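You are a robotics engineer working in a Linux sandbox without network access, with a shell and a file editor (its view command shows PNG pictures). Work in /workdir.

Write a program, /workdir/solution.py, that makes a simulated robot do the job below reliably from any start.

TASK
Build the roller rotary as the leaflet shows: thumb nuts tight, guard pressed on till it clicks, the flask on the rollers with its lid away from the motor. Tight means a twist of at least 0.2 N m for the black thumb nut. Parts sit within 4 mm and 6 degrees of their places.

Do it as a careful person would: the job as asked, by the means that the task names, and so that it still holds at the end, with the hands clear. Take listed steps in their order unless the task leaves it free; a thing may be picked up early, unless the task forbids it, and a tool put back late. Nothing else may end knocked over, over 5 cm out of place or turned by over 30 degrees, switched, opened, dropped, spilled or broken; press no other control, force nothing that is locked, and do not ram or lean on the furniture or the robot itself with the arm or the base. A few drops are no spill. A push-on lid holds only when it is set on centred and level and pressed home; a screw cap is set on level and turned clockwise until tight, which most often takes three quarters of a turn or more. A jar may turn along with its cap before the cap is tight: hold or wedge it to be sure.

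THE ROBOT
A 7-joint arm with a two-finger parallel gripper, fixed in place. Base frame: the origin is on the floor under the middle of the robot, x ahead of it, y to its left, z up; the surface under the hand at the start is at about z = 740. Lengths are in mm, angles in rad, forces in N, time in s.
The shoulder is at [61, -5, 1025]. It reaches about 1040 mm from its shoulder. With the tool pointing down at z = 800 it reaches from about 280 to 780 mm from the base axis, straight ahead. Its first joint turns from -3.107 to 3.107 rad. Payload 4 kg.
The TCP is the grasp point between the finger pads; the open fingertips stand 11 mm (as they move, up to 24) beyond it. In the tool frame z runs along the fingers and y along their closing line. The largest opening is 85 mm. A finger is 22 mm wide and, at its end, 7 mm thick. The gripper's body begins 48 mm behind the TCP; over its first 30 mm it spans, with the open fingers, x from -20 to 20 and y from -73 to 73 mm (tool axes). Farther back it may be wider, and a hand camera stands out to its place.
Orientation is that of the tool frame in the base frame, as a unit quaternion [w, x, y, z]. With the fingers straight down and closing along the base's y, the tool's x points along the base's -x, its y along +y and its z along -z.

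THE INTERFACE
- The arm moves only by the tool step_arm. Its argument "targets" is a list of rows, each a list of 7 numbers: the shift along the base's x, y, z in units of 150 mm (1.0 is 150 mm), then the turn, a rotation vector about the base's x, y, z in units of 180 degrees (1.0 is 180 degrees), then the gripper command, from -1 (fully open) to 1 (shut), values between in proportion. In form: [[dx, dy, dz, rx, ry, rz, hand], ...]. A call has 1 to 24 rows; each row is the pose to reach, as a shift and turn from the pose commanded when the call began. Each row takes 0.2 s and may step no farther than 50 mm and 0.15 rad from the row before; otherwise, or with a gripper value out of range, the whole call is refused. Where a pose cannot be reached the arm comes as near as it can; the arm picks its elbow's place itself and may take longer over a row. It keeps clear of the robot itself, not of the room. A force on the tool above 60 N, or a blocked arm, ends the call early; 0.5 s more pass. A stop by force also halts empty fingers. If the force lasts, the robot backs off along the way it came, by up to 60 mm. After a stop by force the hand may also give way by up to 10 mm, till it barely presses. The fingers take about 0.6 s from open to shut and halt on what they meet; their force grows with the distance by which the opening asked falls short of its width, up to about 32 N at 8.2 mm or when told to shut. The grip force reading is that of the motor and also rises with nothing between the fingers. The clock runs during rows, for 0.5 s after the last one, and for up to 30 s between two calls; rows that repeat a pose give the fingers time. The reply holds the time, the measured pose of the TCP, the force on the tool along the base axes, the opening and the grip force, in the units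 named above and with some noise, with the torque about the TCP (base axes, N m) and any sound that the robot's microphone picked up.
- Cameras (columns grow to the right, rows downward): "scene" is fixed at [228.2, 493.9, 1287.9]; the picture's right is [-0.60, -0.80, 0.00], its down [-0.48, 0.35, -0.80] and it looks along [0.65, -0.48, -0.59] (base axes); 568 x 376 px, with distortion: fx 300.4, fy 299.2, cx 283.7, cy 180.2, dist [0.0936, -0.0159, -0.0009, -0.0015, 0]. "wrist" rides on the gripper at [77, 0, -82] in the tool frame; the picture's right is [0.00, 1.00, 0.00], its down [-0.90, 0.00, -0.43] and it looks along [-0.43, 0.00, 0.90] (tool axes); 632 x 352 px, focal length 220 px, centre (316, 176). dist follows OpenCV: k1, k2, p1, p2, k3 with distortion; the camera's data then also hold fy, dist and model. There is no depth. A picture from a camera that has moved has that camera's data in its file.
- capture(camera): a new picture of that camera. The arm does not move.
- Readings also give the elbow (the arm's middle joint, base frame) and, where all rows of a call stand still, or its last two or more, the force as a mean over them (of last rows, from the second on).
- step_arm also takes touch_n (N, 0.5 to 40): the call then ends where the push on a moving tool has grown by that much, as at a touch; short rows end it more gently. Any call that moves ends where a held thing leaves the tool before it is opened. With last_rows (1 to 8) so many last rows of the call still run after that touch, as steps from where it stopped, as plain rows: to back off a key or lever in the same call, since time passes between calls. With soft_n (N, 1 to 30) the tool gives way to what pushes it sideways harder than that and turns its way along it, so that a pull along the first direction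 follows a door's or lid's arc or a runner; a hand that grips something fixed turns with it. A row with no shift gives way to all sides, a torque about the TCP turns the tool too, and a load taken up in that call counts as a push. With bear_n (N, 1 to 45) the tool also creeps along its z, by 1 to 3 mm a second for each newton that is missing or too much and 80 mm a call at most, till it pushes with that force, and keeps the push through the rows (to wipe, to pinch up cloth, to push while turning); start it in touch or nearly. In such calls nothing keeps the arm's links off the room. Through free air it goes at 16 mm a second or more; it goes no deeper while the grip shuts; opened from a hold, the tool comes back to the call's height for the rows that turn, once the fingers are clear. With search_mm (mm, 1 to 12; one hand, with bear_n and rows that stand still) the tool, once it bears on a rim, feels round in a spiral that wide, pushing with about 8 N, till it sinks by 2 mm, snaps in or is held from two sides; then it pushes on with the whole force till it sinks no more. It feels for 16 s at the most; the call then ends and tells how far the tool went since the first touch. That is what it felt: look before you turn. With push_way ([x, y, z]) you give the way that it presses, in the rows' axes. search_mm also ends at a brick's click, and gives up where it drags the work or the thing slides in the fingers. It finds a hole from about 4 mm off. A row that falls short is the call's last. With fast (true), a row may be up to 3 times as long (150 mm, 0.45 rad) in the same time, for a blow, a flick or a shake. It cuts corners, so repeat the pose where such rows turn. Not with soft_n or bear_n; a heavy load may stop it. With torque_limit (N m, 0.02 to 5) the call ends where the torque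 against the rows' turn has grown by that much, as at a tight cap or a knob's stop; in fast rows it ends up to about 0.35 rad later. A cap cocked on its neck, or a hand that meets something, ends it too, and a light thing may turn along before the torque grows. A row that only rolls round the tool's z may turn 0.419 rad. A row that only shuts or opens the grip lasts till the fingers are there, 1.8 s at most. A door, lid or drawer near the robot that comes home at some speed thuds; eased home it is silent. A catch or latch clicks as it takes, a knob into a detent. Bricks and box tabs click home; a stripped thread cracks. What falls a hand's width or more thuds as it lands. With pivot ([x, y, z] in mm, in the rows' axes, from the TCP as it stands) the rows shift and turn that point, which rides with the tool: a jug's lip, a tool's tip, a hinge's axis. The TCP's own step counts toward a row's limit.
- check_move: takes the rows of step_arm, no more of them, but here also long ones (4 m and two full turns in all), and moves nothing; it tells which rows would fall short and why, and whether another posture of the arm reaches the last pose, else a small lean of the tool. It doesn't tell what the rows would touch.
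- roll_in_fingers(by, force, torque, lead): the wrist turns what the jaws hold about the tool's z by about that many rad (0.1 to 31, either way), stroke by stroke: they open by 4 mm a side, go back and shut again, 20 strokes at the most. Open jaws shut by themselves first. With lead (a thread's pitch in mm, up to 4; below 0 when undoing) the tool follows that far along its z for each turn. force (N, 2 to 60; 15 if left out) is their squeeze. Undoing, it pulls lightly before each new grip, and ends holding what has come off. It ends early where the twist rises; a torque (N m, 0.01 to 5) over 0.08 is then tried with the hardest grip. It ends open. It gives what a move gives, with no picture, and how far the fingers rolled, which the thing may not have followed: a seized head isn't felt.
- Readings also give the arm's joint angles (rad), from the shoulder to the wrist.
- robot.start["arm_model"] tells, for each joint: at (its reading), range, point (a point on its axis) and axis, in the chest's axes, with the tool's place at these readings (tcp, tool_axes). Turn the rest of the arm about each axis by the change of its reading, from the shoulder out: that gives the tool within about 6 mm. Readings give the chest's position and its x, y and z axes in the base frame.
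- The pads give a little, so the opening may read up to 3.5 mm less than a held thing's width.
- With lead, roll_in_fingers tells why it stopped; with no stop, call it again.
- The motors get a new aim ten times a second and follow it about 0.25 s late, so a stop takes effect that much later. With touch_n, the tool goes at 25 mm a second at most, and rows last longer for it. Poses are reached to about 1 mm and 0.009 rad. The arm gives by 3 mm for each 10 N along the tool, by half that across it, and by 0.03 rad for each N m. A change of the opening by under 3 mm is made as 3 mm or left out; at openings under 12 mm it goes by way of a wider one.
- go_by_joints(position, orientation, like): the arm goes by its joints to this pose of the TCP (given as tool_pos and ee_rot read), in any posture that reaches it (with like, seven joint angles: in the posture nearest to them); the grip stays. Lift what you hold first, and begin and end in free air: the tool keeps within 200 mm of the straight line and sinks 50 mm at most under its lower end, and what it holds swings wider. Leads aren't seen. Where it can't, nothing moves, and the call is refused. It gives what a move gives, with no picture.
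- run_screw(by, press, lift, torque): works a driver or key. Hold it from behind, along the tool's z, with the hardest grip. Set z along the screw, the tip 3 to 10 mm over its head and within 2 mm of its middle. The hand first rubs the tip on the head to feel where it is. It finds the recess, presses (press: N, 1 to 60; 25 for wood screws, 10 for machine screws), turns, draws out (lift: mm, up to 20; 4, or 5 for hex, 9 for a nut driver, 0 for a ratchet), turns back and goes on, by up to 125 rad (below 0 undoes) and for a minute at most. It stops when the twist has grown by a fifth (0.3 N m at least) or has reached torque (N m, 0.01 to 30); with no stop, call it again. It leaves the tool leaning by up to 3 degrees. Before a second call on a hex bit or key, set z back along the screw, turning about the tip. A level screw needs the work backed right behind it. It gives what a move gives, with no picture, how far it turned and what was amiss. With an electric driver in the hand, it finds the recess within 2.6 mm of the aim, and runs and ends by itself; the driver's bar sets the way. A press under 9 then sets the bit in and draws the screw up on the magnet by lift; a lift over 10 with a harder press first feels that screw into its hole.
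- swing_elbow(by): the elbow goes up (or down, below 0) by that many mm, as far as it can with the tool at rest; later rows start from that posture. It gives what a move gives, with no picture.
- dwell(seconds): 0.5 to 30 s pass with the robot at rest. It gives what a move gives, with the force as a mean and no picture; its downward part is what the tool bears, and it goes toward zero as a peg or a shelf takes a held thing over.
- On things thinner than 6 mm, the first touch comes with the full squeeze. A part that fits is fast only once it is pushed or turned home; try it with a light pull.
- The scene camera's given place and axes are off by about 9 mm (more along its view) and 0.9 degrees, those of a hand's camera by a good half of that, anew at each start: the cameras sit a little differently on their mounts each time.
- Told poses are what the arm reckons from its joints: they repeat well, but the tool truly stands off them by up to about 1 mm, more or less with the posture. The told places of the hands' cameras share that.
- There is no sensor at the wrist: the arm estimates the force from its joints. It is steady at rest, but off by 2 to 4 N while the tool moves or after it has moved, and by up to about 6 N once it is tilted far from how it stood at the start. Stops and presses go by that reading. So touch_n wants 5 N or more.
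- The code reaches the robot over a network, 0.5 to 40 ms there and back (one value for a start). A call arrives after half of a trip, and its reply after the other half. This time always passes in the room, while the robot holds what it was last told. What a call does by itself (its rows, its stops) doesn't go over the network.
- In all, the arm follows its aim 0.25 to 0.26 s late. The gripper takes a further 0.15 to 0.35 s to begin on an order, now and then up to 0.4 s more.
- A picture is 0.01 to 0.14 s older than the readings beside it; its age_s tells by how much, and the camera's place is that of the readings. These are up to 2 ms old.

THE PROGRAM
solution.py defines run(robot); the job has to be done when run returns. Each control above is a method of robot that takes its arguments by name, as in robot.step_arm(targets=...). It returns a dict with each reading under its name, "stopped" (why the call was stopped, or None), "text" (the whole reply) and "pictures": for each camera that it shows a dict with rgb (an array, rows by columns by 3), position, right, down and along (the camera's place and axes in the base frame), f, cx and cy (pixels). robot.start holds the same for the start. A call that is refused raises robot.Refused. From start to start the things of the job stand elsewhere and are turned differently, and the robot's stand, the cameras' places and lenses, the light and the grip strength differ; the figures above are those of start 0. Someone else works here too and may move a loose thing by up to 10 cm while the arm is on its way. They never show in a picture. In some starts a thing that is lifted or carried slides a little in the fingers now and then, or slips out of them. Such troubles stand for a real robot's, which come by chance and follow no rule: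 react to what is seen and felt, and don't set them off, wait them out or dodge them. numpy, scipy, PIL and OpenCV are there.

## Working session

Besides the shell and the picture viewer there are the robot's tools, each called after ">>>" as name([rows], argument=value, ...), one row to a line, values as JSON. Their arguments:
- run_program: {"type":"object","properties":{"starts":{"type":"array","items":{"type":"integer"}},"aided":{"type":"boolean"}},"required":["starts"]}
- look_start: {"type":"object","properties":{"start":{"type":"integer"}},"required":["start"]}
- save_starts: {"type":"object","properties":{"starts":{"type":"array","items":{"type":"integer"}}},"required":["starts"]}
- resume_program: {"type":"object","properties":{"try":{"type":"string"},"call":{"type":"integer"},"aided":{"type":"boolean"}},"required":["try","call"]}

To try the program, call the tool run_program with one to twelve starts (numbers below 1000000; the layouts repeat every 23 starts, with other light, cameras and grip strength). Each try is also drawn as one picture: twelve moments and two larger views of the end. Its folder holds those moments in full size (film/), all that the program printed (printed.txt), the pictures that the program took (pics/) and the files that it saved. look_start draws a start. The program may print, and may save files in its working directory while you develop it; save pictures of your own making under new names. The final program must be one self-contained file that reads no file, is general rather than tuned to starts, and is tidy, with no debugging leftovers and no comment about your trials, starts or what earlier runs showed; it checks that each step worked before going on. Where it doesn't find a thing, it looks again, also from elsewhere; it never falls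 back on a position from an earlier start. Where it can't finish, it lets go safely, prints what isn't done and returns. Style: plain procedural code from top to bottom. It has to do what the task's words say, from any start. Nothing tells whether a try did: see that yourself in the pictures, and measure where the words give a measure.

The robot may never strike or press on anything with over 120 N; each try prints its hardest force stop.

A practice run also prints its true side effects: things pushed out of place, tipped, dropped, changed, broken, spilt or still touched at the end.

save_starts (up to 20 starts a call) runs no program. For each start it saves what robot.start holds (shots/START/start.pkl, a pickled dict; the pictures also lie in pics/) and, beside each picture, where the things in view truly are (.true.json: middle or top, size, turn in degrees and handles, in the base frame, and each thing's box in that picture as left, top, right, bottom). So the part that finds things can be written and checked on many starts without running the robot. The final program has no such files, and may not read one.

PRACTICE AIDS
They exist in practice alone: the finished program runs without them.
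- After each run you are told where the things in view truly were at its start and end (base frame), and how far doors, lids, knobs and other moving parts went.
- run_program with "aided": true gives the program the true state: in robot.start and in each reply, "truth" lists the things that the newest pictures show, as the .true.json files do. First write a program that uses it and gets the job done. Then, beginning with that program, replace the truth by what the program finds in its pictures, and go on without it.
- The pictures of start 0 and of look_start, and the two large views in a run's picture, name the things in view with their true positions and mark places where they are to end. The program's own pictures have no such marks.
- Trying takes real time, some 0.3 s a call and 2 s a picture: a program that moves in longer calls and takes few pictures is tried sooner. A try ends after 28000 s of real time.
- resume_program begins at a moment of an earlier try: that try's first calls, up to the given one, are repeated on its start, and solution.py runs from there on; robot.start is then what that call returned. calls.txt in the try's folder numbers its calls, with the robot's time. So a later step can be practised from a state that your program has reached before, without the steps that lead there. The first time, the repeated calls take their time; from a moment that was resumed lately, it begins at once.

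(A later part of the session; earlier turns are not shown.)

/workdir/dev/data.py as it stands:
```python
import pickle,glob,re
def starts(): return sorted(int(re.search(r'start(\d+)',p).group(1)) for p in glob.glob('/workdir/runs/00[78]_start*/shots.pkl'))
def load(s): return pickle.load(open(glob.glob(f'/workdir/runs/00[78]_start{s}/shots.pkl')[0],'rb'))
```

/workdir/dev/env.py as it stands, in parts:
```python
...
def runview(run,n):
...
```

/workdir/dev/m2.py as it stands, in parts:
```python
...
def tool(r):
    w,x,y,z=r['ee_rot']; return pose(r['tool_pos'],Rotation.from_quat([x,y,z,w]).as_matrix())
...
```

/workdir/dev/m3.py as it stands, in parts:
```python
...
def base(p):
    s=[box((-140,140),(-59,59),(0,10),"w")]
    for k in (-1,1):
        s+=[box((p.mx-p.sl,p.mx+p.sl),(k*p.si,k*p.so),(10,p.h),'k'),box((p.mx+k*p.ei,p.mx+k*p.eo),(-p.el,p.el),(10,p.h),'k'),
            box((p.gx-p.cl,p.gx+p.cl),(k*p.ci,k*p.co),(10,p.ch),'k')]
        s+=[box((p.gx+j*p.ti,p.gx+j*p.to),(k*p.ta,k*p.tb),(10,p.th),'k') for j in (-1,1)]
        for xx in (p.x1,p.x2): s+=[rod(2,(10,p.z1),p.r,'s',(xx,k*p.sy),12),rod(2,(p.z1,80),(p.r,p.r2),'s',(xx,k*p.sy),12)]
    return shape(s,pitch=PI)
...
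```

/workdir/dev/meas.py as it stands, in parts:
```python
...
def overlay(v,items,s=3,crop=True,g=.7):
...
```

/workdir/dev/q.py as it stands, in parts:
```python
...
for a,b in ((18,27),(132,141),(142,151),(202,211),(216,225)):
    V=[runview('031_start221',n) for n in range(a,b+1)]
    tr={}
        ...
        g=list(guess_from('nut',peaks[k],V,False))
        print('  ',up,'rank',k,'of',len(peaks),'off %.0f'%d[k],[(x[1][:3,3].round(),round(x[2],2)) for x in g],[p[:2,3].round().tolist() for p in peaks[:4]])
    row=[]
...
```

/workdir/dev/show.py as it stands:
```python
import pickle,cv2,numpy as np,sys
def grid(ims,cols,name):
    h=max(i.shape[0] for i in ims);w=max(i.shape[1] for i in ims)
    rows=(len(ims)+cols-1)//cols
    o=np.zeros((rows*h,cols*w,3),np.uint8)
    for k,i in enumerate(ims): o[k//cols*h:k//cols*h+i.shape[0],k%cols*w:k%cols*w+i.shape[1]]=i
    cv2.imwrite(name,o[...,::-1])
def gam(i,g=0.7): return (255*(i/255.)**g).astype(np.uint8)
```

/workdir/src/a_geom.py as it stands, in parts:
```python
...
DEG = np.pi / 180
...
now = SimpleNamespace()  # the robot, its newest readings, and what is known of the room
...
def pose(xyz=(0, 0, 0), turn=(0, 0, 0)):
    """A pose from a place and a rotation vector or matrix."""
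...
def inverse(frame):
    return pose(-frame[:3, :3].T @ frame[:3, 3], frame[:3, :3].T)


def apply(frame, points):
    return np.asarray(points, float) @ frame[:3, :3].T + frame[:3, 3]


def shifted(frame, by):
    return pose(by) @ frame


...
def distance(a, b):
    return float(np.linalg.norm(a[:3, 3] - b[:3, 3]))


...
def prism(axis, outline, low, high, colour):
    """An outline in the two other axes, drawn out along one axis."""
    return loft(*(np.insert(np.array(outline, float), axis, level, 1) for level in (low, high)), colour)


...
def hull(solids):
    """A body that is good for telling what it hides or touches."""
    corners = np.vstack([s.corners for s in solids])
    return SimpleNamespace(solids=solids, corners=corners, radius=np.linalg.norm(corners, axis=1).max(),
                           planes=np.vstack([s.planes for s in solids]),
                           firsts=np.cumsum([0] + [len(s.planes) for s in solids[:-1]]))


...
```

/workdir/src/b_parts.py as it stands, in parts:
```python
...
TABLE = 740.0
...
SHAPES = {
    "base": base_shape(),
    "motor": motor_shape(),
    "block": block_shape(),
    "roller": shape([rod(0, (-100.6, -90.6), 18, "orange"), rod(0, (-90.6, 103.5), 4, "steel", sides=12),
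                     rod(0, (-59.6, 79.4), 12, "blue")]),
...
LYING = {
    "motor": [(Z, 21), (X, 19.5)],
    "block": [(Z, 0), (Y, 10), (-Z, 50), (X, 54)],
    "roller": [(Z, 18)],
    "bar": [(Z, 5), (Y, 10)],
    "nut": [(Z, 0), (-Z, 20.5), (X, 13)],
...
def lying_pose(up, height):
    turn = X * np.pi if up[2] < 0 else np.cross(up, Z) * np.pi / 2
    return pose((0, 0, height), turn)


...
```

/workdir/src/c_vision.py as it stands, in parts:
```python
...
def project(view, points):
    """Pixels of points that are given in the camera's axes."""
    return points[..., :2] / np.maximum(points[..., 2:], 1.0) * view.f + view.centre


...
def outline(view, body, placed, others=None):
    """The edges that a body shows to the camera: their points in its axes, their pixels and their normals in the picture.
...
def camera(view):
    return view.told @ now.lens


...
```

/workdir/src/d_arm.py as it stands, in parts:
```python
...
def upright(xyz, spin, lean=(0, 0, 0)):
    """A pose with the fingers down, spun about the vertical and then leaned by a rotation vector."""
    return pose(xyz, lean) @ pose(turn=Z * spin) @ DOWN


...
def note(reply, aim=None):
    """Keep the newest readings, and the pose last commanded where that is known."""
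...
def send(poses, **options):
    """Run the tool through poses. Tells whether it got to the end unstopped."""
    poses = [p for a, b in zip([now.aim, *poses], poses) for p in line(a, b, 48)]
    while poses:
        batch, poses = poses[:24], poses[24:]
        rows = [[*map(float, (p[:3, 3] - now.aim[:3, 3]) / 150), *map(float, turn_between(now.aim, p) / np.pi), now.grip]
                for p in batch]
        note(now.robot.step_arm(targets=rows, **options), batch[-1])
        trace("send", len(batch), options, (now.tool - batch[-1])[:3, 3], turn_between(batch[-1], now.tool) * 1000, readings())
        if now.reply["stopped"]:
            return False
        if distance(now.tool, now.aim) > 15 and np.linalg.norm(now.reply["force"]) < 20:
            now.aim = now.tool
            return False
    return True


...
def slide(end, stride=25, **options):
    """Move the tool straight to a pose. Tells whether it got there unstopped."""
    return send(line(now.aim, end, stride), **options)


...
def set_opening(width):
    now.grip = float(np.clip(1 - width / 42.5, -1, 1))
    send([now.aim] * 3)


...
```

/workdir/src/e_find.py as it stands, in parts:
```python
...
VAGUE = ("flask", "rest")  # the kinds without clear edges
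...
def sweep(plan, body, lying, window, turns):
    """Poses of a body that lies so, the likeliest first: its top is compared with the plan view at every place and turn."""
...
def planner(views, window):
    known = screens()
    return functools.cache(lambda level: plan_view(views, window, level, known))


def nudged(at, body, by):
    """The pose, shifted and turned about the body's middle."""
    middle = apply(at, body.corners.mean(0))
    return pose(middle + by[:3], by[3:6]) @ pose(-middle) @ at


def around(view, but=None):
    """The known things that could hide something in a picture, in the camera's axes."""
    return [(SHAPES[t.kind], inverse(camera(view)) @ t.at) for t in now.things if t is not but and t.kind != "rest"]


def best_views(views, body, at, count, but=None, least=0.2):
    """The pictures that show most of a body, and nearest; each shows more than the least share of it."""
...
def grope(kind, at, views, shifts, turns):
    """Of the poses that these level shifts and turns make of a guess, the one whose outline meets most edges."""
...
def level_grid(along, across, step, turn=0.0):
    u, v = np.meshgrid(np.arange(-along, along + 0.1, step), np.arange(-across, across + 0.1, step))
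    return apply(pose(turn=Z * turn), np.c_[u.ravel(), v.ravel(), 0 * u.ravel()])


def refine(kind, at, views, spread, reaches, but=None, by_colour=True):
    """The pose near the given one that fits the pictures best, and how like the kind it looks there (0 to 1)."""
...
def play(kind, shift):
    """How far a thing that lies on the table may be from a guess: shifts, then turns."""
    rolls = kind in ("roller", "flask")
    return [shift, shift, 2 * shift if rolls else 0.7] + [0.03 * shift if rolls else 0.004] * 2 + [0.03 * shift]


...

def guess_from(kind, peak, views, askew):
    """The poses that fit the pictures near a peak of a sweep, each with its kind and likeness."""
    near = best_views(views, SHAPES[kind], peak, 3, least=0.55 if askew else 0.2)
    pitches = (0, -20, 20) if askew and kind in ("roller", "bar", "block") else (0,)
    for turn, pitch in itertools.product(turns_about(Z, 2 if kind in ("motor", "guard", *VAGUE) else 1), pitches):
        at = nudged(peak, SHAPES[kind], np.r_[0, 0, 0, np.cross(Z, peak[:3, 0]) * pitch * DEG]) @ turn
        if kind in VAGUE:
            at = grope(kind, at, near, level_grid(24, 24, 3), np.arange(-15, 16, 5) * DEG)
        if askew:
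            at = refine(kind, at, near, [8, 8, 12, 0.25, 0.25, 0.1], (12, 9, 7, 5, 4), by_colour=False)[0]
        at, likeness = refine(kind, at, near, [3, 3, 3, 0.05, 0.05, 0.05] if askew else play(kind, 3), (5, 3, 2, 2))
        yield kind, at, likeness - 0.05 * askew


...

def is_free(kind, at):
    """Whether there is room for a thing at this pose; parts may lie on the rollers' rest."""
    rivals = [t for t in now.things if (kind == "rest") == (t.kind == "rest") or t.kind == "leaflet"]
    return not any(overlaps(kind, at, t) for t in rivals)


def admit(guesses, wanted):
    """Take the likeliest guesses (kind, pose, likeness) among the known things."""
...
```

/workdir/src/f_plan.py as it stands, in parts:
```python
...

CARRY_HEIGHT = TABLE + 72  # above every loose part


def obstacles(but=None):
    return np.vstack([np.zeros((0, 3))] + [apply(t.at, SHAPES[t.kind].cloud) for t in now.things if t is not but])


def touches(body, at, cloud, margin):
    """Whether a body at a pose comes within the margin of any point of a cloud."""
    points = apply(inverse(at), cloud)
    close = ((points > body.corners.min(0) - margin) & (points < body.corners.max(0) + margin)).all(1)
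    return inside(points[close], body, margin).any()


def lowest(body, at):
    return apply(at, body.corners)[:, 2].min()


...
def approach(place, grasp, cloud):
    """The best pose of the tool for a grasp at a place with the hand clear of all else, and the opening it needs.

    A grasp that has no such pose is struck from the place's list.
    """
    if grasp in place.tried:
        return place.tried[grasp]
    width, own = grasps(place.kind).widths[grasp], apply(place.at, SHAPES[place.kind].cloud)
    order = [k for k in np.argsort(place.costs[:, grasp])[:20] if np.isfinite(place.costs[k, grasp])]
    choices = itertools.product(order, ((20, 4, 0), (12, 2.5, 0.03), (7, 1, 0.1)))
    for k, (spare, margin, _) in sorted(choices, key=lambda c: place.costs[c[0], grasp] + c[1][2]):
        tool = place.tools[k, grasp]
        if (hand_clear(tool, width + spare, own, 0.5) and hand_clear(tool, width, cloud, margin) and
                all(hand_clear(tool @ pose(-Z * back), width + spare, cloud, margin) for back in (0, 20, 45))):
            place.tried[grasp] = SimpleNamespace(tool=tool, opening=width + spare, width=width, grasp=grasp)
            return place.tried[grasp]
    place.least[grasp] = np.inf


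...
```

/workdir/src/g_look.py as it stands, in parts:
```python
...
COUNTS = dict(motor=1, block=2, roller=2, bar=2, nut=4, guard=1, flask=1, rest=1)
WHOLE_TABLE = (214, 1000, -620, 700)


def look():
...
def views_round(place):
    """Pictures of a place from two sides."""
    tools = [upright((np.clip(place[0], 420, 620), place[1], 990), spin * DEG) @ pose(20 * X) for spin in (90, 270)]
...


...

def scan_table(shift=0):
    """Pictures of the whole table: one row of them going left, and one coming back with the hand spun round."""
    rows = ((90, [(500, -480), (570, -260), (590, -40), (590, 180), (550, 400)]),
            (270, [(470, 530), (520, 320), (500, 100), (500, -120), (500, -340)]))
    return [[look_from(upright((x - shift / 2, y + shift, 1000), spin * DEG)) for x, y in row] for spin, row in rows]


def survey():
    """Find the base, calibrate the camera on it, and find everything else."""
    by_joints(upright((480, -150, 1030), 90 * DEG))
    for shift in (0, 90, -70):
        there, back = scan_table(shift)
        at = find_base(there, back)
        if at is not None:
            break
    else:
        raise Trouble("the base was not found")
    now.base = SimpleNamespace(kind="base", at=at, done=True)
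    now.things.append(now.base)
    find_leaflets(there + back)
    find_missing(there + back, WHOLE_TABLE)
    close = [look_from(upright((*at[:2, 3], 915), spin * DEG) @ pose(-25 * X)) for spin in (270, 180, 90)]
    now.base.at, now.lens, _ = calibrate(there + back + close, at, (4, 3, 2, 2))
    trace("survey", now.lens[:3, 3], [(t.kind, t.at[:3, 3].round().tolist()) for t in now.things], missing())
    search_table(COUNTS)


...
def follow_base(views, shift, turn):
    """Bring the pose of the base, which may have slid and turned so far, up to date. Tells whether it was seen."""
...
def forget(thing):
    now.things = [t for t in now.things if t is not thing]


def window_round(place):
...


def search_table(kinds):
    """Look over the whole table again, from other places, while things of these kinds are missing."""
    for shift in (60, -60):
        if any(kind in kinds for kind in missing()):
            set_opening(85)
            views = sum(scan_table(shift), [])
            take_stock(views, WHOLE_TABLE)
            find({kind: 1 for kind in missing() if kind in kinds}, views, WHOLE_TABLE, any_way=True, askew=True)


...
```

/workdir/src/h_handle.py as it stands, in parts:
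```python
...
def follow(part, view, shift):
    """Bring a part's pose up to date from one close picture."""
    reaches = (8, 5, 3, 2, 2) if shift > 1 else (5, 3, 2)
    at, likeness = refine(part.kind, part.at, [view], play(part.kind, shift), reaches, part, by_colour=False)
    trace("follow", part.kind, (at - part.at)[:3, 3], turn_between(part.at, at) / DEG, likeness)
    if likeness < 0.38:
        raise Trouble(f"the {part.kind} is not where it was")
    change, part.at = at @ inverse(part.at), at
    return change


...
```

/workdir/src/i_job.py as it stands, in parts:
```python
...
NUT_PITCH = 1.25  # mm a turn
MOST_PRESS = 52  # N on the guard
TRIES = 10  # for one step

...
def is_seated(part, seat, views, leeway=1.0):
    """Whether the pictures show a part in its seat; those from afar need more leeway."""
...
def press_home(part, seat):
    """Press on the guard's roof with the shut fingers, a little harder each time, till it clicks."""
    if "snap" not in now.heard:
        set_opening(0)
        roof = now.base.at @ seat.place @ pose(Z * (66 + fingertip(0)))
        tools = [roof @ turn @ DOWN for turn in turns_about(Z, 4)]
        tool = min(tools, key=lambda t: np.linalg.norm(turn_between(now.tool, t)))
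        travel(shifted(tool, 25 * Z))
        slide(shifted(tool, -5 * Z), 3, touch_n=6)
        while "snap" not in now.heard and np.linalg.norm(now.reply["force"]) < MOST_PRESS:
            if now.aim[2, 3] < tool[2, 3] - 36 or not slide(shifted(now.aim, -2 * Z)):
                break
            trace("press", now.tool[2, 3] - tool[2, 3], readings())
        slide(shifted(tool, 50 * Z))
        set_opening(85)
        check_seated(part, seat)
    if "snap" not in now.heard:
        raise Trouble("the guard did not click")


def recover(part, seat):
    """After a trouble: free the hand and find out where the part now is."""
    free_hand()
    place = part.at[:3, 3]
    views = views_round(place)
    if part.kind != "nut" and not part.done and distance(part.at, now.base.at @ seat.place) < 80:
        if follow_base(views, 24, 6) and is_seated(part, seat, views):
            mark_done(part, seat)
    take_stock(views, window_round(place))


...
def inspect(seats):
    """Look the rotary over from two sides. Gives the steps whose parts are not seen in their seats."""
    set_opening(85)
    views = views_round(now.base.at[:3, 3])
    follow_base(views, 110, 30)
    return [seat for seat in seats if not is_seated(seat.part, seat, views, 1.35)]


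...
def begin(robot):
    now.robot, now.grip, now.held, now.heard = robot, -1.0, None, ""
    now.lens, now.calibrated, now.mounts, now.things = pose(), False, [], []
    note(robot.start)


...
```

```bash
cd /workdir/dev && sed -i "s/031_start221/032_start221/g; s/for a,b in .*:/for a,b in ((1,10),(11,20),(21,22),(23,25)):/" q.py && sed -i "s/        print('  ',up/        N=best_views(V,body,g[0][1],3); e=refine('nut',g[0][1],N,play('nut',1),(2,),by_colour=False)[1]\n        print('  edges %.2f'%e,up/" q.py && python q.py
```

```text
1 10 {'centre': [515.0, 203.0, 753.0], 'size': [26.0, 26.0, 21.0], 'yaw': 102.0, 'tilt': 90} 
  edges 0.48 [0. 0. 1.] rank 0 of 6 off 3 [(array([515., 203., 740.]), 0.43)] [[515.0, 206.0], [296.0, -4.0], [296.0, -43.0], [299.0, 107.0]]
  edges 0.41 [-0. -0. -1.] rank 0 of 6 off 6 [(array([516., 206., 761.]), 0.39)] [[515.0, 209.0], [290.0, -1.0], [290.0, -43.0], [275.0, 110.0]]
  edges 0.51 [1. 0. 0.] rank 1 of 63 off 1 [(array([521., 193., 753.]), 0.46)] [[515.0, 215.0], [521.0, 194.0], [293.0, -13.0], [293.0, 5.0]]
11 20 {'centre': [515.0, 203.0, 753.0], 'size': [26.0, 26.0, 21.0], 'yaw': 102.0, 'tilt': 90} 
  edges 0.55 [0. 0. 1.] rank 0 of 9 off 3 [(array([515., 203., 740.]), 0.49)] [[515.0, 206.0], [740.0, 509.0], [299.0, 47.0], [299.0, -52.0]]
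  edges 0.47 [-0. -0. -1.] rank 0 of 4 off 3 [(array([512., 205., 761.]), 0.4)] [[515.0, 206.0], [293.0, 50.0], [293.0, -49.0], [752.0, -22.0]]
  edges 0.42 [1. 0. 0.] rank 1 of 51 off 4 [(array([514., 197., 753.]), 0.36)] [[518.0, 218.0], [515.0, 197.0], [293.0, 41.0], [293.0, 59.0]]
21 22 {'centre': [515.0, 203.0, 753.0], 'size': [26.0, 26.0, 21.0], 'yaw': 102.0, 'tilt': 90} 
  edges 0.40 [0. 0. 1.] rank 0 of 8 off 6 [(array([515., 210., 740.]), 0.37)] [[515.0, 209.0], [296.0, 83.0], [221.0, 185.0], [296.0, 197.0]]
  edges 0.40 [-0. -0. -1.] rank 0 of 3 off 6 [(array([515., 206., 760.]), 0.41)] [[515.0, 209.0], [290.0, 86.0], [290.0, 194.0]]
  edges 0.41 [1. 0. 0.] rank 2 of 47 off 4 [(array([513., 196., 753.]), 0.33)] [[518.0, 218.0], [293.0, 71.0], [515.0, 197.0], [293.0, 92.0]]
23 25 {'centre': [515.0, 203.0, 753.0], 'size': [26.0, 26.0, 21.0], 'yaw': 102.0, 'tilt': 90} 
  edges 0.38 [0. 0. 1.] rank 0 of 10 off 6 [(array([513., 210., 740.]), 0.33)] [[515.0, 209.0], [302.0, 89.0], [245.0, 179.0], [590.0, -58.0]]
  edges 0.49 [-0. -0. -1.] rank 0 of 6 off 3 [(array([516., 206., 760.]), 0.45)] [[515.0, 206.0], [293.0, 83.0], [233.0, 185.0], [293.0, 59.0]]
  edges 0.52 [1. 0. 0.] rank 0 of 63 off 5 [(array([515., 215., 753.]), 0.44)] [[515.0, 218.0], [296.0, 77.0], [515.0, 200.0], [320.0, 659.0]]
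```

View /workdir/dev/o1.png

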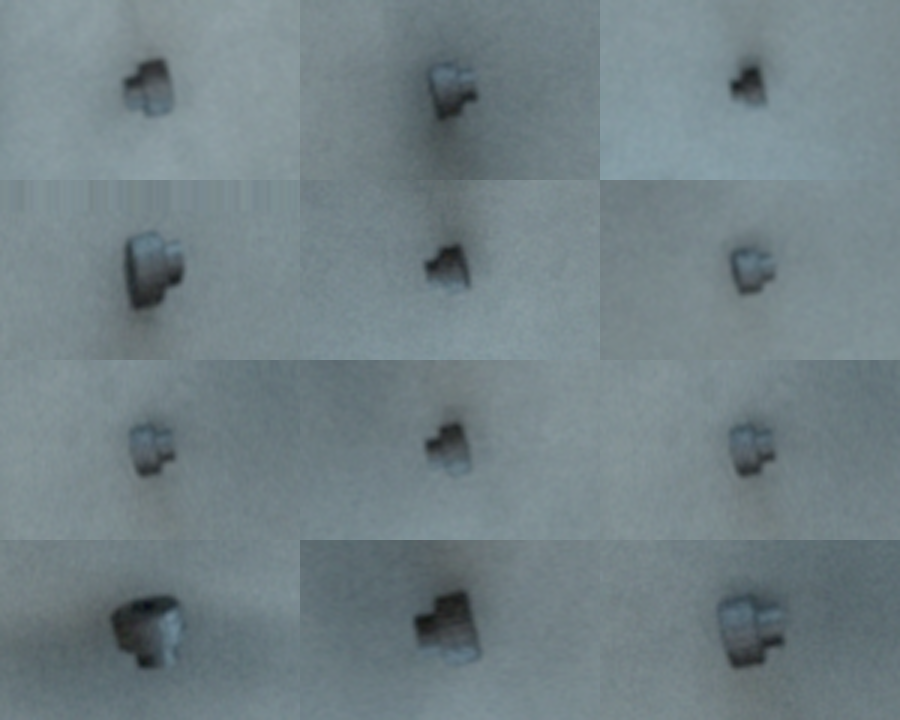

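```bash
cd /workdir && python - <<'E'
p='src/e_find.py'; s=open(p).read()
a=s.index('def guess_from'); b=s.index('def is_free')
new='''def ways_to_lie(kind, peak, any_way, askew):
    """The poses to start a fit from at a peak of a sweep, which can't tell them apart."""
    body = SHAPES[kind]
    if kind == "nut" and any_way:
        floor = shifted(pose(peak[:3, 3]), Z * (lowest(body, peak) - peak[2, 3]))
        return [floor @ turn @ lying_pose(up, height) @ pose(-Z * 13 * up[0])
                for up, height in LYING[kind] for turn in turns_about(Z, 1 if up[2] else 12)]
    pitches = (0, -20, 20) if askew and kind in ("roller", "bar", "block") else (0,)
    return [nudged(peak, body, np.r_[0, 0, 0, np.cross(Z, peak[:3, 0]) * pitch * DEG]) @ turn
            for turn in turns_about(Z, 2 if kind in ("motor", "guard", *VAGUE) else 1) for pitch in pitches]


def guess_from(kind, peak, views, any_way, askew):
    """The poses that fit the pictures near a peak of a sweep, each with its kind and likeness."""
    near = best_views(views, SHAPES[kind], peak, 3, least=0.55 if askew else 0.2)
    for at in ways_to_lie(kind, peak, any_way, askew):
        if kind in VAGUE:
            at = grope(kind, at, near, level_grid(24, 24, 3), np.arange(-15, 16, 5) * DEG)
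        elif kind == "nut" and any_way:
            at = grope(kind, at, near, level_grid(18, 18, 1.5), np.array([-10, 0, 10]) * DEG)
        if askew:
            reaches = (5, 4, 3) if kind == "nut" else (12, 9, 7, 5, 4)
            at = refine(kind, at, near, [8, 8, 12, 0.25, 0.25, 0.1], reaches, by_colour=False)[0]
        at, likeness = refine(kind, at, near, [3, 3, 3, 0.05, 0.05, 0.05] if askew else play(kind, 3), (5, 3, 2, 2))
        yield kind, at, likeness - 0.05 * askew


def find(wanted, views, window, any_way=False, askew=False):
    """Add to the known things those of the wanted kinds (with their numbers) that the pictures show in a window.

    With any_way they may have tipped over; with askew they lie on top of something else, or lean on it.
    """
    plan, guesses = planner(views, window), []
    for (kind, count), raised in itertools.product(wanted.items(), (9, 30, 55) if askew else (0,)):
        body = SHAPES[kind]
        for up, height in LYING[kind] if any_way and kind != "nut" else LYING[kind][:1 + any_way]:
            turns = 1 if kind == "nut" else 4 * int(body.radius / 5 + 3)
            peaks = sweep(plan, body, lying_pose(up, height + raised), window, np.arange(turns) * 2 * np.pi / turns)
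            for peak in itertools.islice((p for p in peaks if is_free(kind, p)), count + (6 if kind in VAGUE else 3)):
                guesses += guess_from(kind, peak, views, any_way, askew)
    admit(guesses, dict(wanted))


'''
open(p,'w').write(s[:a]+new+s[b:])
E
cd dev && cat > nutcases.py <<'E'
import glob,pickle,numpy as np
cases=[('032_start221',a,b) for a,b in ((1,10),(11,20),(21,22),(23,25))]; seen={}
for d in sorted(glob.glob('/workdir/runs/02[02-8]_*')+glob.glob('/workdir/runs/031_*')+glob.glob('/workdir/runs/013_*')):
    try: L=open(d+'/log.txt').read().split('\n')
    except: continue
    run=[]
    for l in L:
        w=l.split()
        if len(w)<2: continue
        if w[1]=='view': run.append(int(w[2]))
        elif w[1] in('TROUBLE','route','follow','held','stock','seated'):
            if w[1]=='stock' and len(run)>=2: cases.append((d.split('/')[-1],run[-10] if len(run)>=10 else run[-2],run[-1]))
            run=[]
out=[]
for r,a,b in cases:
    tr={}
    for n in range(a,b+1):
        for x in pickle.load(open(f'/workdir/runs/{r}/v{n:03d}.pkl','rb')).get('truth') or []:
            if 'nut' in x['name'] and x['centre'][2]<815 and (x['tilt']>3 or x['centre'][2]>752 or x['centre'][0]>830): tr[tuple(np.round(np.array(x['centre'])/30))]=x
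    for k,x in tr.items():
        seen[r,k]=seen.get((r,k),0)+1
        if seen[r,k]<=4: out.append((r,a,b,x['centre'],x['tilt']))
pickle.dump(out,open('nutcases.pkl','wb')); print(len(out))
E
python nutcases.py; cat > nuteval.py <<'E'
from env import *
import env,multiprocessing as mp
cv2.setNumThreads(1)
def one(c):
    r,a,b,cen,tilt=c; V=[runview(r,n) for n in range(a,b+1)]; cen=np.array(cen)
    now.things=[t for t in now.things if not(t.kind=='nut' and not t.done and np.hypot(*(t.at[:2,3]-cen[:2]))<60)]
    win=WHOLE_TABLE if b-a>3 else window_round(now.tool[:3,3]); s=f'{r[:3]}_{r[9:]} {a}-{b} {cen.astype(int).tolist()} t{tilt}:'
    for askew in (False,True):
        G=[]; env.admit=lambda g,w:G.extend(g); t0=time.time()
        find({'nut':1},V,win,any_way=True,askew=askew)
        G=[(l,np.linalg.norm(apply(at,(0,0,10.2))-cen),np.degrees(np.arccos(np.clip(at[2,2],-1,1))),lowest(SHAPES['nut'],at)-TABLE) for k,at,l in sorted(G,key=lambda g:-g[2]) if is_free(k,at)]
        here=[g for g in G if g[1]<25]; far=[g for g in G if g[1]>=25]; wrong=[g for g in here if abs(g[2]-tilt)>35]
        s+=' | '+('%.2f off%.0f t%.0f z%.0f'%here[0] if here else 'none')+' wrong %.2f far %.2f %.0fs'%(wrong[0][0] if wrong else 0,far[0][0] if far else 0,time.time()-t0)
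    return s
if __name__=='__main__':
    with mp.Pool(4) as p:
        for s in p.imap(one,pickle.load(open('nutcases.pkl','rb'))): print(s)
E
nproc; OMP_NUM_THREADS=1 python nuteval.py
```

```text
77
2
Still running in the background as job /tmp/bash_jobs.1000/1f73837c42ef (pid 3126).
```

```bash
cat /tmp/bash_jobs.1000/1f73837c42ef/stderr | tail -5; sed 's/ wrong / w/g; s/ far / f/g; s/0\./\./g; s/, /,/g' /tmp/bash_jobs.1000/1f73837c42ef/stdout | grep -v "none.*none"; grep -c "none.*none" /tmp/bash_jobs.1000/1f73837c42ef/stdout;  grep "none.*none" /tmp/bash_jobs.1000/1f73837c42ef/stdout | cut -d: -f1
```

```text
77
2
032_221 1-10 [515,203,753] t90: | .81 off2 t90 z-0 w.45 f.28 20s | .48 off9 t91 z5 w.42 f.56 51s
032_221 11-20 [515,203,753] t90: | .73 off2 t90 z0 w.46 f.62 20s | .68 off2 t90 z0 w.39 f.50 44s
032_221 21-22 [515,203,753] t90: | .84 off2 t90 z0 w.41 f.22 7s | .79 off2 t90 z0 w.41 f.57 25s
032_221 23-25 [515,203,753] t90: | .61 off1 t90 z0 w.43 f.24 7s | .56 off2 t90 z1 w.34 f.67 25s
013_119 77-78 [636,300,750] t180: | .86 off1 t180 z1 w.69 f.33 7s | .79 off1 t179 z0 w.78 f.49 28s
013_119 79-80 [636,300,750] t180: | .81 off1 t180 z1 w.70 f.41 2s | .75 off2 t180 z1 w.58 f.48 17s
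013_119 81-82 [636,300,750] t180: | .80 off2 t180 z1 w.70 f.30 2s | .75 off2 t179 z2 w.61 f.41 18s
013_119 83-84 [636,300,750] t180: | .79 off1 t180 z1 w.70 f.28 2s | .74 off2 t180 z1 w.61 f.59 21s
013_130 70-71 [632,85,753] t90: | .72 off1 t90 z0 w.65 f.22 8s | .67 off1 t87 z-1 w.60 f.60 36s
013_130 78-79 [632,85,753] t90: | .68 off1 t90 z-0 w.61 f.24 11s | .66 off1 t88 z-1 w.55 f.55 33s
013_130 86-87 [632,85,753] t90: | .70 off1 t90 z0 w.56 f.27 12s | .65 off1 t87 z0 w.54 f.66 32s
013_130 94-95 [632,85,753] t90: | .73 off1 t90 z-0 w.61 f.27 10s | .68 off1 t87 z-1 w.51 f.54 33s
022_161 40-41 [491,203,753] t24: | .63 off5 t0 z-0 w.58 f.26 4s | .70 off7 t10 z-5 w.63 f.44 34s
022_164 65-66 [337,365,750] t180: | .94 off1 t180 z0 w.76 f.40 8s | .89 off10 t178 z8 w.73 f.69 28s
022_164 105-114 [337,365,750] t180: | .83 off1 t180 z-0 w.55 f.42 22s | .78 off1 t180 z-0 w.75 f.35 74s
022_164 115-124 [337,365,750] t180: | .82 off0 t180 z0 w.57 f.31 19s | .78 off8 t4 z-9 w.78 f.32 75s
022_164 347-348 [590,-46,765] t90: | none w.00 f.18 4s | .50 off1 t88 z11 w.28 f.24 28s
022_164 349-358 [590,-46,765] t90: | none w.00 f.26 19s | .58 off2 t91 z11 w.50 f.40 76s
022_164 359-368 [590,-46,765] t90: | none w.00 f.34 21s | .32 off6 t87 z16 w.26 f.34 68s
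022_164 372-381 [590,-46,765] t90: | none w.00 f.32 20s | .60 off1 t91 z12 w.50 f.28 74s
022_164 394-395 [706,93,753] t90: | .86 off2 t90 z-0 w.53 f.00 8s | .80 off2 t91 z-1 w.50 f.57 41s
022_164 396-405 [706,93,753] t90: | .77 off2 t90 z0 w.59 f.28 25s | .67 off2 t91 z-0 w.55 f.57 74s
022_164 406-415 [706,93,753] t90: | .76 off2 t90 z-0 w.59 f.32 22s | .71 off2 t91 z-0 w.56 f.71 70s
022_173 45-46 [283,-43,750] t180: | .83 off1 t180 z0 w.57 f.23 6s | .77 off1 t179 z0 w.58 f.65 28s
022_173 80-89 [283,-43,750] t180: | .71 off1 t180 z1 w.52 f.41 23s | .67 off2 t178 z2 w.52 f.46 76s
022_176 149-150 [408,47,753] t90: | .59 off1 t90 z-0 w.54 f.39 7s | .45 off1 t88 z0 w.42 f.46 27s
022_176 151-160 [408,47,753] t90: | .63 off1 t90 z-0 w.45 f.26 21s | .59 off1 t91 z-1 w.42 f.48 65s
022_176 161-170 [408,47,753] t90: | .53 off1 t90 z-0 w.37 f.57 23s | .49 off1 t89 z-0 w.33 f.41 65s
022_176 174-183 [408,47,753] t90: | .61 off1 t90 z-0 w.47 f.26 19s | .58 off1 t91 z-1 w.42 f.50 58s
026_162 119-120 [467,258,750] t180: | .88 off1 t180 z0 w.71 f.29 4s | .83 off1 t179 z0 w.76 f.37 28s
026_165 98-99 [790,48,750] t180: | .90 off1 t180 z0 w.63 f.00 3s | .85 off2 t179 z1 w.68 f.26 22s
026_165 114-115 [595,451,753] t90: | none w.00 f.23 1s | .83 off15 t88 z11 w.76 f.85 25s
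026_168 129-130 [781,10,753] t90: | .69 off1 t90 z0 w.59 f.40 3s | .68 off1 t90 z-0 w.54 f.35 11s
026_168 131-140 [781,10,753] t90: | .63 off2 t90 z-0 w.56 f.49 16s | .60 off2 t88 z-1 w.45 f.50 56s
026_168 141-150 [781,10,753] t90: | .66 off2 t90 z-0 w.61 f.27 16s | .62 off2 t88 z-1 w.54 f.52 48s
026_171 43-52 [575,75,751] t5: | .47 off1 t0 z0 w.39 f.31 22s | .32 off3 t91 z0 w.32 f.29 63s
026_171 93-94 [587,35,750] t180: | .79 off1 t180 z0 w.63 f.26 3s | .75 off0 t179 z-0 w.60 f.32 25s
026_171 106-107 [664,-142,753] t90: | .82 off1 t90 z-0 w.53 f.75 6s | .81 off1 t88 z0 w.56 f.53 20s
026_174 114-115 [496,-44,750] t180: | .88 off1 t180 z1 w.64 f.44 6s | .85 off2 t178 z1 w.82 f.47 23s
026_174 130-131 [524,165,753] t90: | .80 off1 t90 z0 w.48 f.00 3s | .78 off1 t93 z-1 w.40 f.36 21s
026_174 132-141 [524,165,753] t90: | .92 off1 t90 z0 w.62 f.30 15s | .80 off1 t92 z-0 w.59 f.44 63s
026_174 157-158 [522,144,753] t90: | .12 off16 t90 z0 w.00 f.47 10s | none w.00 f.39 31s
026_174 162-163 [522,144,753] t90: | .86 off1 t90 z-0 w.54 f.17 7s | .81 off1 t89 z-1 w.57 f.47 30s
026_177 63-64 [474,298,753] t90: | .52 off1 t90 z-0 w.44 f.29 5s | .45 off1 t91 z-0 w.36 f.26 35s
026_177 71-72 [474,298,753] t90: | .62 off1 t90 z0 w.48 f.16 3s | .56 off1 t90 z-0 w.40 f.46 30s
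026_177 73-82 [474,298,753] t90: | .66 off0 t90 z-0 w.49 f.26 18s | .63 off0 t91 z-0 w.49 f.38 60s
026_177 183-184 [519,-58,753] t90: | .87 off1 t90 z-0 w.65 f.58 7s | .82 off1 t89 z-1 w.61 f.55 26s
026_177 185-194 [519,-58,753] t90: | .84 off1 t90 z-0 w.63 f.70 17s | .81 off1 t88 z-1 w.61 f.63 57s
026_177 195-204 [519,-58,753] t90: | .82 off1 t90 z-0 w.65 f.65 19s | .79 off1 t89 z-0 w.60 f.57 56s
026_177 233-242 [272,603,753] t90: | .65 off1 t90 z-0 w.42 f.51 11s | .56 off2 t89 z-2 w.36 f.61 46s
027_174 1-2 [522,144,753] t90: | .86 off0 t90 z-0 w.57 f.16 11s | .81 off1 t90 z-1 w.57 f.41 30s
028_165 1-2 [595,451,753] t90: | none w.00 f.21 6s | .75 off18 t88 z12 w.69 f.69 21s
031_221 18-27 [844,276,750] t0: | .61 off3 t0 z-0 w.48 f.27 17s | none w.00 f.49 54s
031_221 30-31 [844,276,750] t0: | .92 off2 t0 z-0 w.56 f.33 8s | .63 off3 t69 z-1 w.63 f.41 29s
031_221 60-69 [844,276,750] t0: | .88 off2 t0 z-0 w.57 f.25 20s | .82 off2 t3 z-2 w.54 f.42 57s
031_221 214-215 [612,369,754] t163: | .73 off7 t0 z0 w.73 f.00 1s | .68 off9 t12 z4 w.68 f.55 20s
031_221 216-225 [612,369,754] t163: | .57 off3 t180 z1 w.56 f.26 18s | .74 off8 t16 z-6 w.74 f.60 42s
031_221 230-231 [562,122,750] t180: | .70 off1 t180 z0 w.56 f.07 4s | .68 off2 t179 z0 w.57 f.48 27s
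031_221 240-241 [557,121,750] t180: | .68 off2 t180 z0 w.60 f.00 3s | .73 off7 t8 z-8 w.73 f.66 17s
18
013_117 67-68 [810, -12, 753] t90
013_130 70-71 [763, 65, 765] t94
013_130 78-79 [763, 65, 765] t94
013_130 86-87 [763, 65, 765] t94
013_130 94-95 [763, 65, 765] t94
022_164 103-104 [337, 365, 750] t180
022_173 38-39 [283, -43, 750] t180
022_173 78-79 [283, -43, 750] t180
026_165 124-125 [595, 451, 753] t90
026_165 128-129 [595, 451, 753] t90
026_165 138-139 [595, 451, 753] t90
026_168 159-160 [781, 10, 753] t90
026_171 41-42 [575, 75, 751] t5
026_174 144-145 [524, 165, 753] t90
026_177 46-47 [474, 298, 753] t90
026_177 228-229 [272, 603, 753] t90
026_177 231-232 [272, 603, 753] t90
031_221 16-17 [844, 276, 750] t0
```

```bash
cd /workdir/dev && cat > nutdump.py <<'E'
from env import *
import env,multiprocessing as mp,re
cv2.setNumThreads(1)
def prep(c):
    r,a,b,cen,tilt=c; V=[runview(r,n) for n in range(a,b+1)]; cen=np.array(cen)
    now.things=[t for t in now.things if not(t.kind=='nut' and not t.done and np.hypot(*(t.at[:2,3]-cen[:2]))<60)]
    return V,(WHOLE_TABLE if b-a>3 else window_round(now.tool[:3,3]))
def one(c):
    V,win=prep(c); out=[]
    for askew in (False,True):
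        G=[]; env.admit=lambda g,w:G.extend(g)
        find({'nut':1},V,win,any_way=True,askew=askew)
        out.append([g for g in sorted(G,key=lambda g:-g[2]) if g[2]>0.4 and is_free(g[0],g[1])])
    return c,out
if __name__=='__main__':
    with mp.Pool(2) as p: pickle.dump(p.map(one,pickle.load(open('nutcases.pkl','rb')),1),open('nutdump.pkl','wb'))
E
OMP_NUM_THREADS=1 nohup python nutdump.py > nutdump.out 2>&1
```

```text
Still running in the background as job /tmp/bash_jobs.1000/9a7fe6503d59 (pid 3295).
```

```bash
cd /workdir/dev && cat > q.py <<'E'
from nutdump import *
body=SHAPES['nut']; ims=[]; rows=[]
for c,out in pickle.load(open('nutdump.pkl','rb')):
    V,win=prep(c); r,a,b,cen,tilt=c
    T={tuple(x['centre']):x for n in range(max(1,a-12),b+1) for x in pickle.load(open(f'/workdir/runs/{r}/v{n:03d}.pkl','rb')).get('truth') or [] if 'nut' in x['name']}
    cloud=obstacles()
    for askew,G in enumerate(out):
        shown=[]
        for k,at,l in G:
            m=apply(at,(0,0,10.2)); x=min(T.values(),key=lambda x:np.linalg.norm(m-x['centre'])); d=np.linalg.norm(m-x['centre'])
            N=best_views(V,body,at,3); low=lowest(body,at)-TABLE; sup=bool(touches(body,at,cloud,5))
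            npts=[len(outline(v,body,inverse(camera(v))@at,around(v))[0]) for v in N]
            t=np.degrees(np.arccos(np.clip(at[2,2],-1,1)))
            rows.append(dict(c=c,askew=askew,l=l,d=d,dt=abs(t-x['tilt']),t=t,low=low,sup=sup,npts=npts,m=m,mine=np.linalg.norm(m-cen)<25))
            if d>25 and l>0.55 and N and not any(np.linalg.norm(m-s)<25 for s in shown):
                shown.append(m); v=N[0]; px=project(v,apply(inverse(camera(v)),m))
                im=overlay(v,[(body,at)],s=3,crop=False); im=cv2.getRectSubPix(im,(180,130),tuple(map(float,px*3+1)))
                cv2.putText(im,f'{"A" if askew else ""} {l:.2f} z{low:.0f} s{int(sup)} {npts}',(2,12),0,.38,(255,255,0)); cv2.putText(im,f'{m.round()}',(2,125),0,.38,(255,255,0)); ims.append(im)
pickle.dump(rows,open('nutrows.pkl','wb'))
print(len(ims)); ims=ims[:42]; ims+=[0*ims[0]]*(-len(ims)%7)
cv2.imwrite('o1.png',np.vstack([np.hstack(ims[i:i+7]) for i in range(0,len(ims),7)])[...,::-1])
E
python q.py
```

```text
49
```

View /workdir/dev/o1.png

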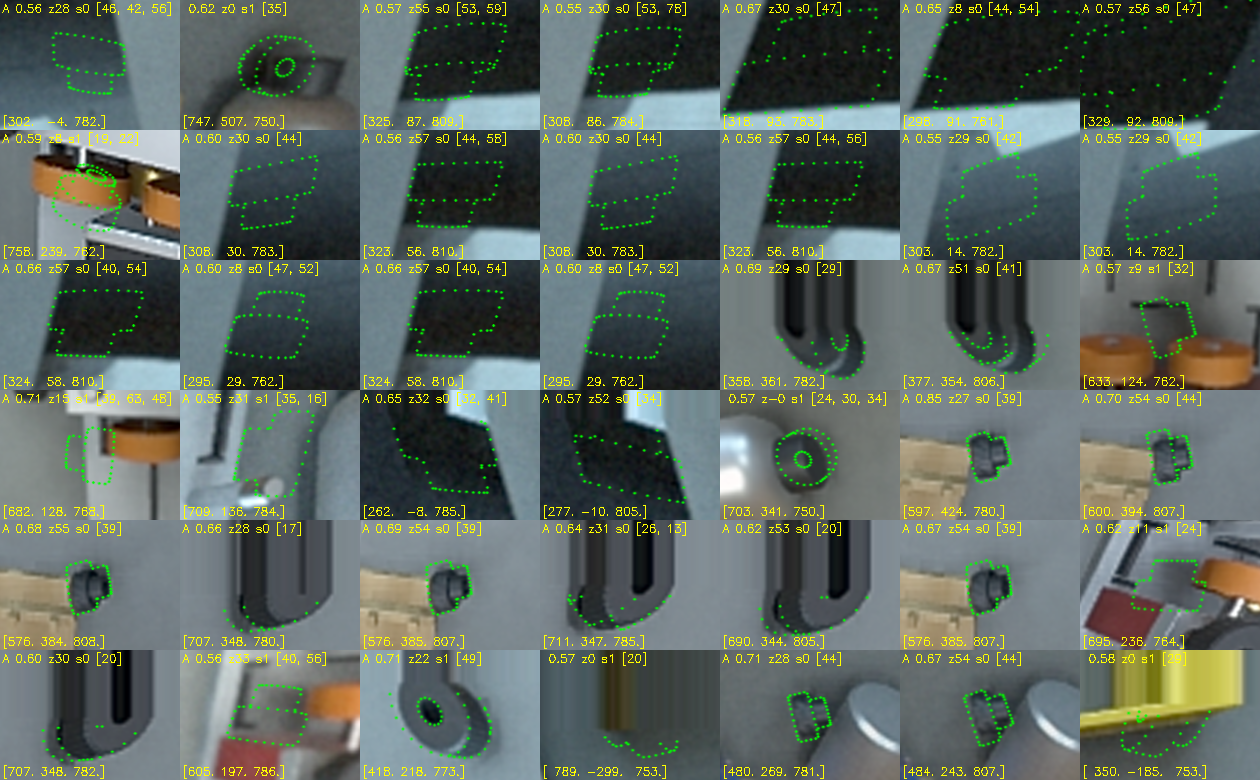

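```bash
cd /workdir/dev && cat > q.py <<'E'
import pickle,numpy as np,collections
rows=pickle.load(open('nutrows.pkl','rb')); C=collections.defaultdict(list)
for r in rows: C[str(r['c'])].append(r)
def score(r,p1,pa):
    two=len(r['npts'])>1
    if r['askew'] and not(two and r['low']>-3.5 and (r['low']<3.5 or r['sup'])): return 0
    return r['l']-p1*(not two)-pa*r['askew']
for thr,p1,pa in((.6,0,0),(.6,.1,0),(.55,.1,0),(.52,.12,0.03)):
    n=collections.Counter(); bad=[]
    for c,R in C.items():
        res='none'
        for a in (0,1):
            g=max([r for r in R if r['askew']==a],key=lambda r:score(r,p1,pa),default=None)
            if g and score(g,p1,pa)>thr:
                res=('ok' if g['d']<6 and g['dt']<30 else 'pose' if g['d']<25 else 'false')+'A'*a
                if res[:2]!='ok': bad.append(f"{c[2:26]} {res} {g['l']:.2f} d{g['d']:.0f} t{g['t']:.0f} dt{g['dt']:.0f} z{g['low']:.0f} {g['npts']}")
                break
        n[res]+=1
    print(thr,p1,pa,dict(n))
    if thr==.55: print(*bad,sep='\n')
E
python q.py
```

```text
0.6 0 0 {'ok': 51, 'none': 21, 'okA': 1, 'pose': 1}
0.6 0.1 0 {'ok': 51, 'none': 21, 'okA': 1, 'pose': 1}
0.55 0.1 0 {'ok': 53, 'none': 15, 'okA': 2, 'falseA': 2, 'false': 1, 'pose': 1}
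022_start173', 38, 39, [ falseA 0.55 d151 t70 dt70 z31 [35, 16]
022_start176', 161, 170, false 0.57 d118 t0 dt0 z-0 [24, 30, 34]
026_start168', 159, 160, falseA 0.56 d49 t87 dt87 z33 [40, 56]
031_start221', 214, 215, pose 0.73 d7 t0 dt163 z0 [69]
0.52 0.12 0.03 {'ok': 54, 'none': 14, 'okA': 2, 'falseA': 2, 'false': 1, 'pose': 1}
```

```bash
cd /workdir && python - <<'E'
def sub(p,old,new):
    s=open(p).read(); assert s.count(old)==1,(p,old); open(p,'w').write(s.replace(old,new))
# finding
sub('src/e_find.py','''        yield kind, at, likeness - 0.05 * askew
''','''        if not askew or len(near) > 1 and is_borne(kind, at):
            yield kind, at, likeness - 0.05 * askew
''')
sub('src/e_find.py','''def ways_to_lie(''','''def is_borne(kind, at):
    """Whether a thing at this pose would lie on the table or on a known thing."""
    height = lowest(SHAPES[kind], at) - TABLE
    return abs(height) < 3.5 or height > 0 and touches(SHAPES[kind], at, obstacles(), 6)


def ways_to_lie(''')
# press
sub('src/d_arm.py','np.linalg.norm(now.reply["force"]) < 20:','np.linalg.norm(now.reply["force"]) < 9:  # out of reach')
sub('src/i_job.py','''            if now.aim[2, 3] < tool[2, 3] - 36 or not slide(shifted(now.aim, -2 * Z)):
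''','''            give_way = np.multiply(now.reply["force"], (0.08, 0.08, 0))
            if now.aim[2, 3] < tool[2, 3] - 60 or not slide(shifted(now.aim, give_way - 2 * Z)):
''')
sub('src/i_job.py','MOST_PRESS = 52','MOST_PRESS = 54')
sub('src/i_job.py','TRIES = 10','TRIES = 14')
sub('src/i_job.py','''    if part.kind != "nut" and not part.done and distance(part.at, now.base.at @ seat.place) < 80:
''','''    if not part.done and part.kind == "nut":
        forget(part)  # it may have turned over, and then looks much the same
    elif not part.done and distance(part.at, now.base.at @ seat.place) < 80:
''')
sub('src/i_job.py','''    """Look the rotary over from two sides. Gives the steps whose parts are not seen in their seats."""
    set_opening(85)
    views = views_round(now.base.at[:3, 3])
    follow_base(views, 110, 30)
    return [seat for seat in seats if not is_seated(seat.part, seat, views, 1.35)]
''','''    """Look the rotary over, from more places if need be. Gives the steps whose parts are not seen in their seats."""
    set_opening(85)
    for along in (0, 80, -80):
        if seats:
            views = views_round(apply(now.base.at, X * along))
            follow_base(views, 110, 30)
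            seats = [seat for seat in seats if not is_seated(seat.part, seat, views, 1.35)]
    return seats
''')
# line of sight
sub('src/h_handle.py','''    """Bring a part's pose up to date from one close picture."""
''','''    """Bring a part's pose up to date from one close picture, unless it is hidden there. Gives the change."""
    if not best_views([view], SHAPES[part.kind], part.at, 1, part):
        return pose()
''')
sub('src/f_plan.py','''    choices = itertools.product(order, ((20, 4, 0), (12, 2.5, 0.03), (7, 1, 0.1)))
    for k, (spare, margin, _) in sorted(choices, key=lambda c: place.costs[c[0], grasp] + c[1][2]):
''','''    costs = {k: place.costs[k, grasp] + 0.15 * touches(LINE_OF_SIGHT, place.tools[k, grasp], cloud, 0) for k in order}
    choices = itertools.product(order, ((20, 4, 0), (12, 2.5, 0.03), (7, 1, 0.1)))
    for k, (spare, margin, _) in sorted(choices, key=lambda c: costs[c[0]] + c[1][2]):
''')
sub('src/f_plan.py','''CARRY_HEIGHT = TABLE + 72  # above every loose part
''','''CARRY_HEIGHT = TABLE + 72  # above every loose part
LINE_OF_SIGHT = hull([prism(1, [(100, -82), (55, -82), (0, -5), (40, -5)], -16, 16, "dark")])  # from camera to pads
''')
# scans
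sub('src/g_look.py','''def scan_table(shift=0):
    """Pictures of the whole table: one row of them going left, and one coming back with the hand spun round."""
''','''def scan_table():
    """Pictures of the whole table, from other places each time: a row going left, and one back with the hand spun round."""
    ahead, left = next(now.scan_shifts)
''')
sub('src/g_look.py','upright((x - shift / 2, y + shift, 1000)','upright((x + ahead, y + left, 1000)')
sub('src/g_look.py','''    for shift in (0, 90, -70):
        there, back = scan_table(shift)
''','''    for _ in range(3):
        there, back = scan_table()
''')
sub('src/g_look.py','''    for shift in (60, -60):
''','''    for _ in range(2):
''')
sub('src/g_look.py','sum(scan_table(shift), [])','sum(scan_table(), [])')
sub('src/g_look.py','''"""Look over the whole table again, from other places, while''','''"""Look over the whole table again while''')
sub('src/g_look.py','''WHOLE_TABLE = (214, 1000, -620, 700)
''','''WHOLE_TABLE = (214, 1000, -620, 700)
SCAN_SHIFTS = [(0, 0), (-30, 60), (120, -60), (60, 100), (-50, -70), (140, 30), (30, -110)]
''')
sub('src/i_job.py','''    note(robot.start)
''','''    now.scan_shifts = itertools.cycle(SCAN_SHIFTS)
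    note(robot.start)
''')
E
tail -62 runs/030_start222/calls.txt | awk '{printf "%s:%s:%s ", $1,$2,substr($4,1,4)}'; echo; cat dev/lay.py; cat dev/p1.py
```

```text
331:1251.6:step 332:1252.3:step 333:1253.0:step 334:1253.8:step 335:1254.5:step 336:1255.2:step 337:1256.0:step 338:1256.7:step 339:1257.4:step 340:1258.2:step 341:1259.5:step 342:1261.8:step 343:1261.8:capt 344:1263.7:step 345:1267.7:step 346:1267.7:capt 347:1268.6:step 348:1271.0:step 349:1271.0:capt 350:1272.8:step 351:1274.6:step 352:1278.2:step 353:1278.2:capt 354:1279.5:step 355:1281.5:step 356:1281.5:capt 357:1286.9:step 358:1287.8:step 359:1288.9:swin 360:1288.9:capt 361:1295.0:step 362:1300.3:step 363:1304.0:step 364:1305.6:step 365:1307.1:step 366:1308.6:step 367:1312.2:step 368:1312.2:capt 369:1317.6:step 370:1318.5:step 371:1318.5:capt 372:1320.2:step 373:1325.1:step 374:1325.1:capt 375:1326.1:step 376:1328.4:step 377:1328.5:capt 378:1330.2:step 379:1332.0:step 380:1334.9:step 381:1334.9:capt 382:1335.9:step 383:1337.3:step 384:1339.3:step 385:1340.8:step 386:1340.8:capt 387:1342.4:step 388:1344.8:step 389:1344.8:capt 390:1350.2:step 391:1351.1:step 392:1351.1:capt 
from env import *
import json
def layout(s):
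    tr={}
    for f in glob.glob(f'/workdir/shots/{s}/pics/*.true.json'):
        for x in json.load(open(f))['things']: tr[(x['name'],tuple(x['centre']))]=x
    if s in starts():
        for x in load(s)[1]: tr[(x['name'],tuple(x['centre']))]=x
    now.things=[]; now.held=None
    for x in tr.values():
        k=NAMES.get(x['name']) or ('leaflet' if 'leaflet' in x['name'] else None)
        if k: now.things.append(SimpleNamespace(kind=k,at=tpose(k,x),done=k=='base'))
    now.base=[t for t in now.things if t.kind=='base'][0]
from lay import *
def trace(*a): pass
for s in [int(a) for a in sys.argv[1:]] or range(23):
    layout(s); B=now.base.at; out=[]; t0=time.time()
    for seat in steps():
        k=seat.kind
        c=[t for t in now.things if t.kind==k and not t.done]
        if not c: out.append(k+'?'); continue
        p=c[0]; o=''
        try:
            for n in range(4):
                take,put,st=route(p,seat)
                l=[np.linalg.norm(spin_and_lean(t.tool)[1])/DEG for t in (take,put)]
                o+=f'({l[0]:.0f}>{l[1]:.0f}{"!" if take.opening-take.width<10 else ""})' if max(l)>1 or st or take.opening-take.width<10 else ''
                if not st: break
                p.at=st.at
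        except Trouble as e: o+='FAIL'+str(p.at[:3,3].round())+str(round(heading(p.at)/DEG))
        p.at=B@seat.place; p.done=True
        if o: out.append(k+o)
    print(s,round(time.time()-t0,1),' '.join(out))
```

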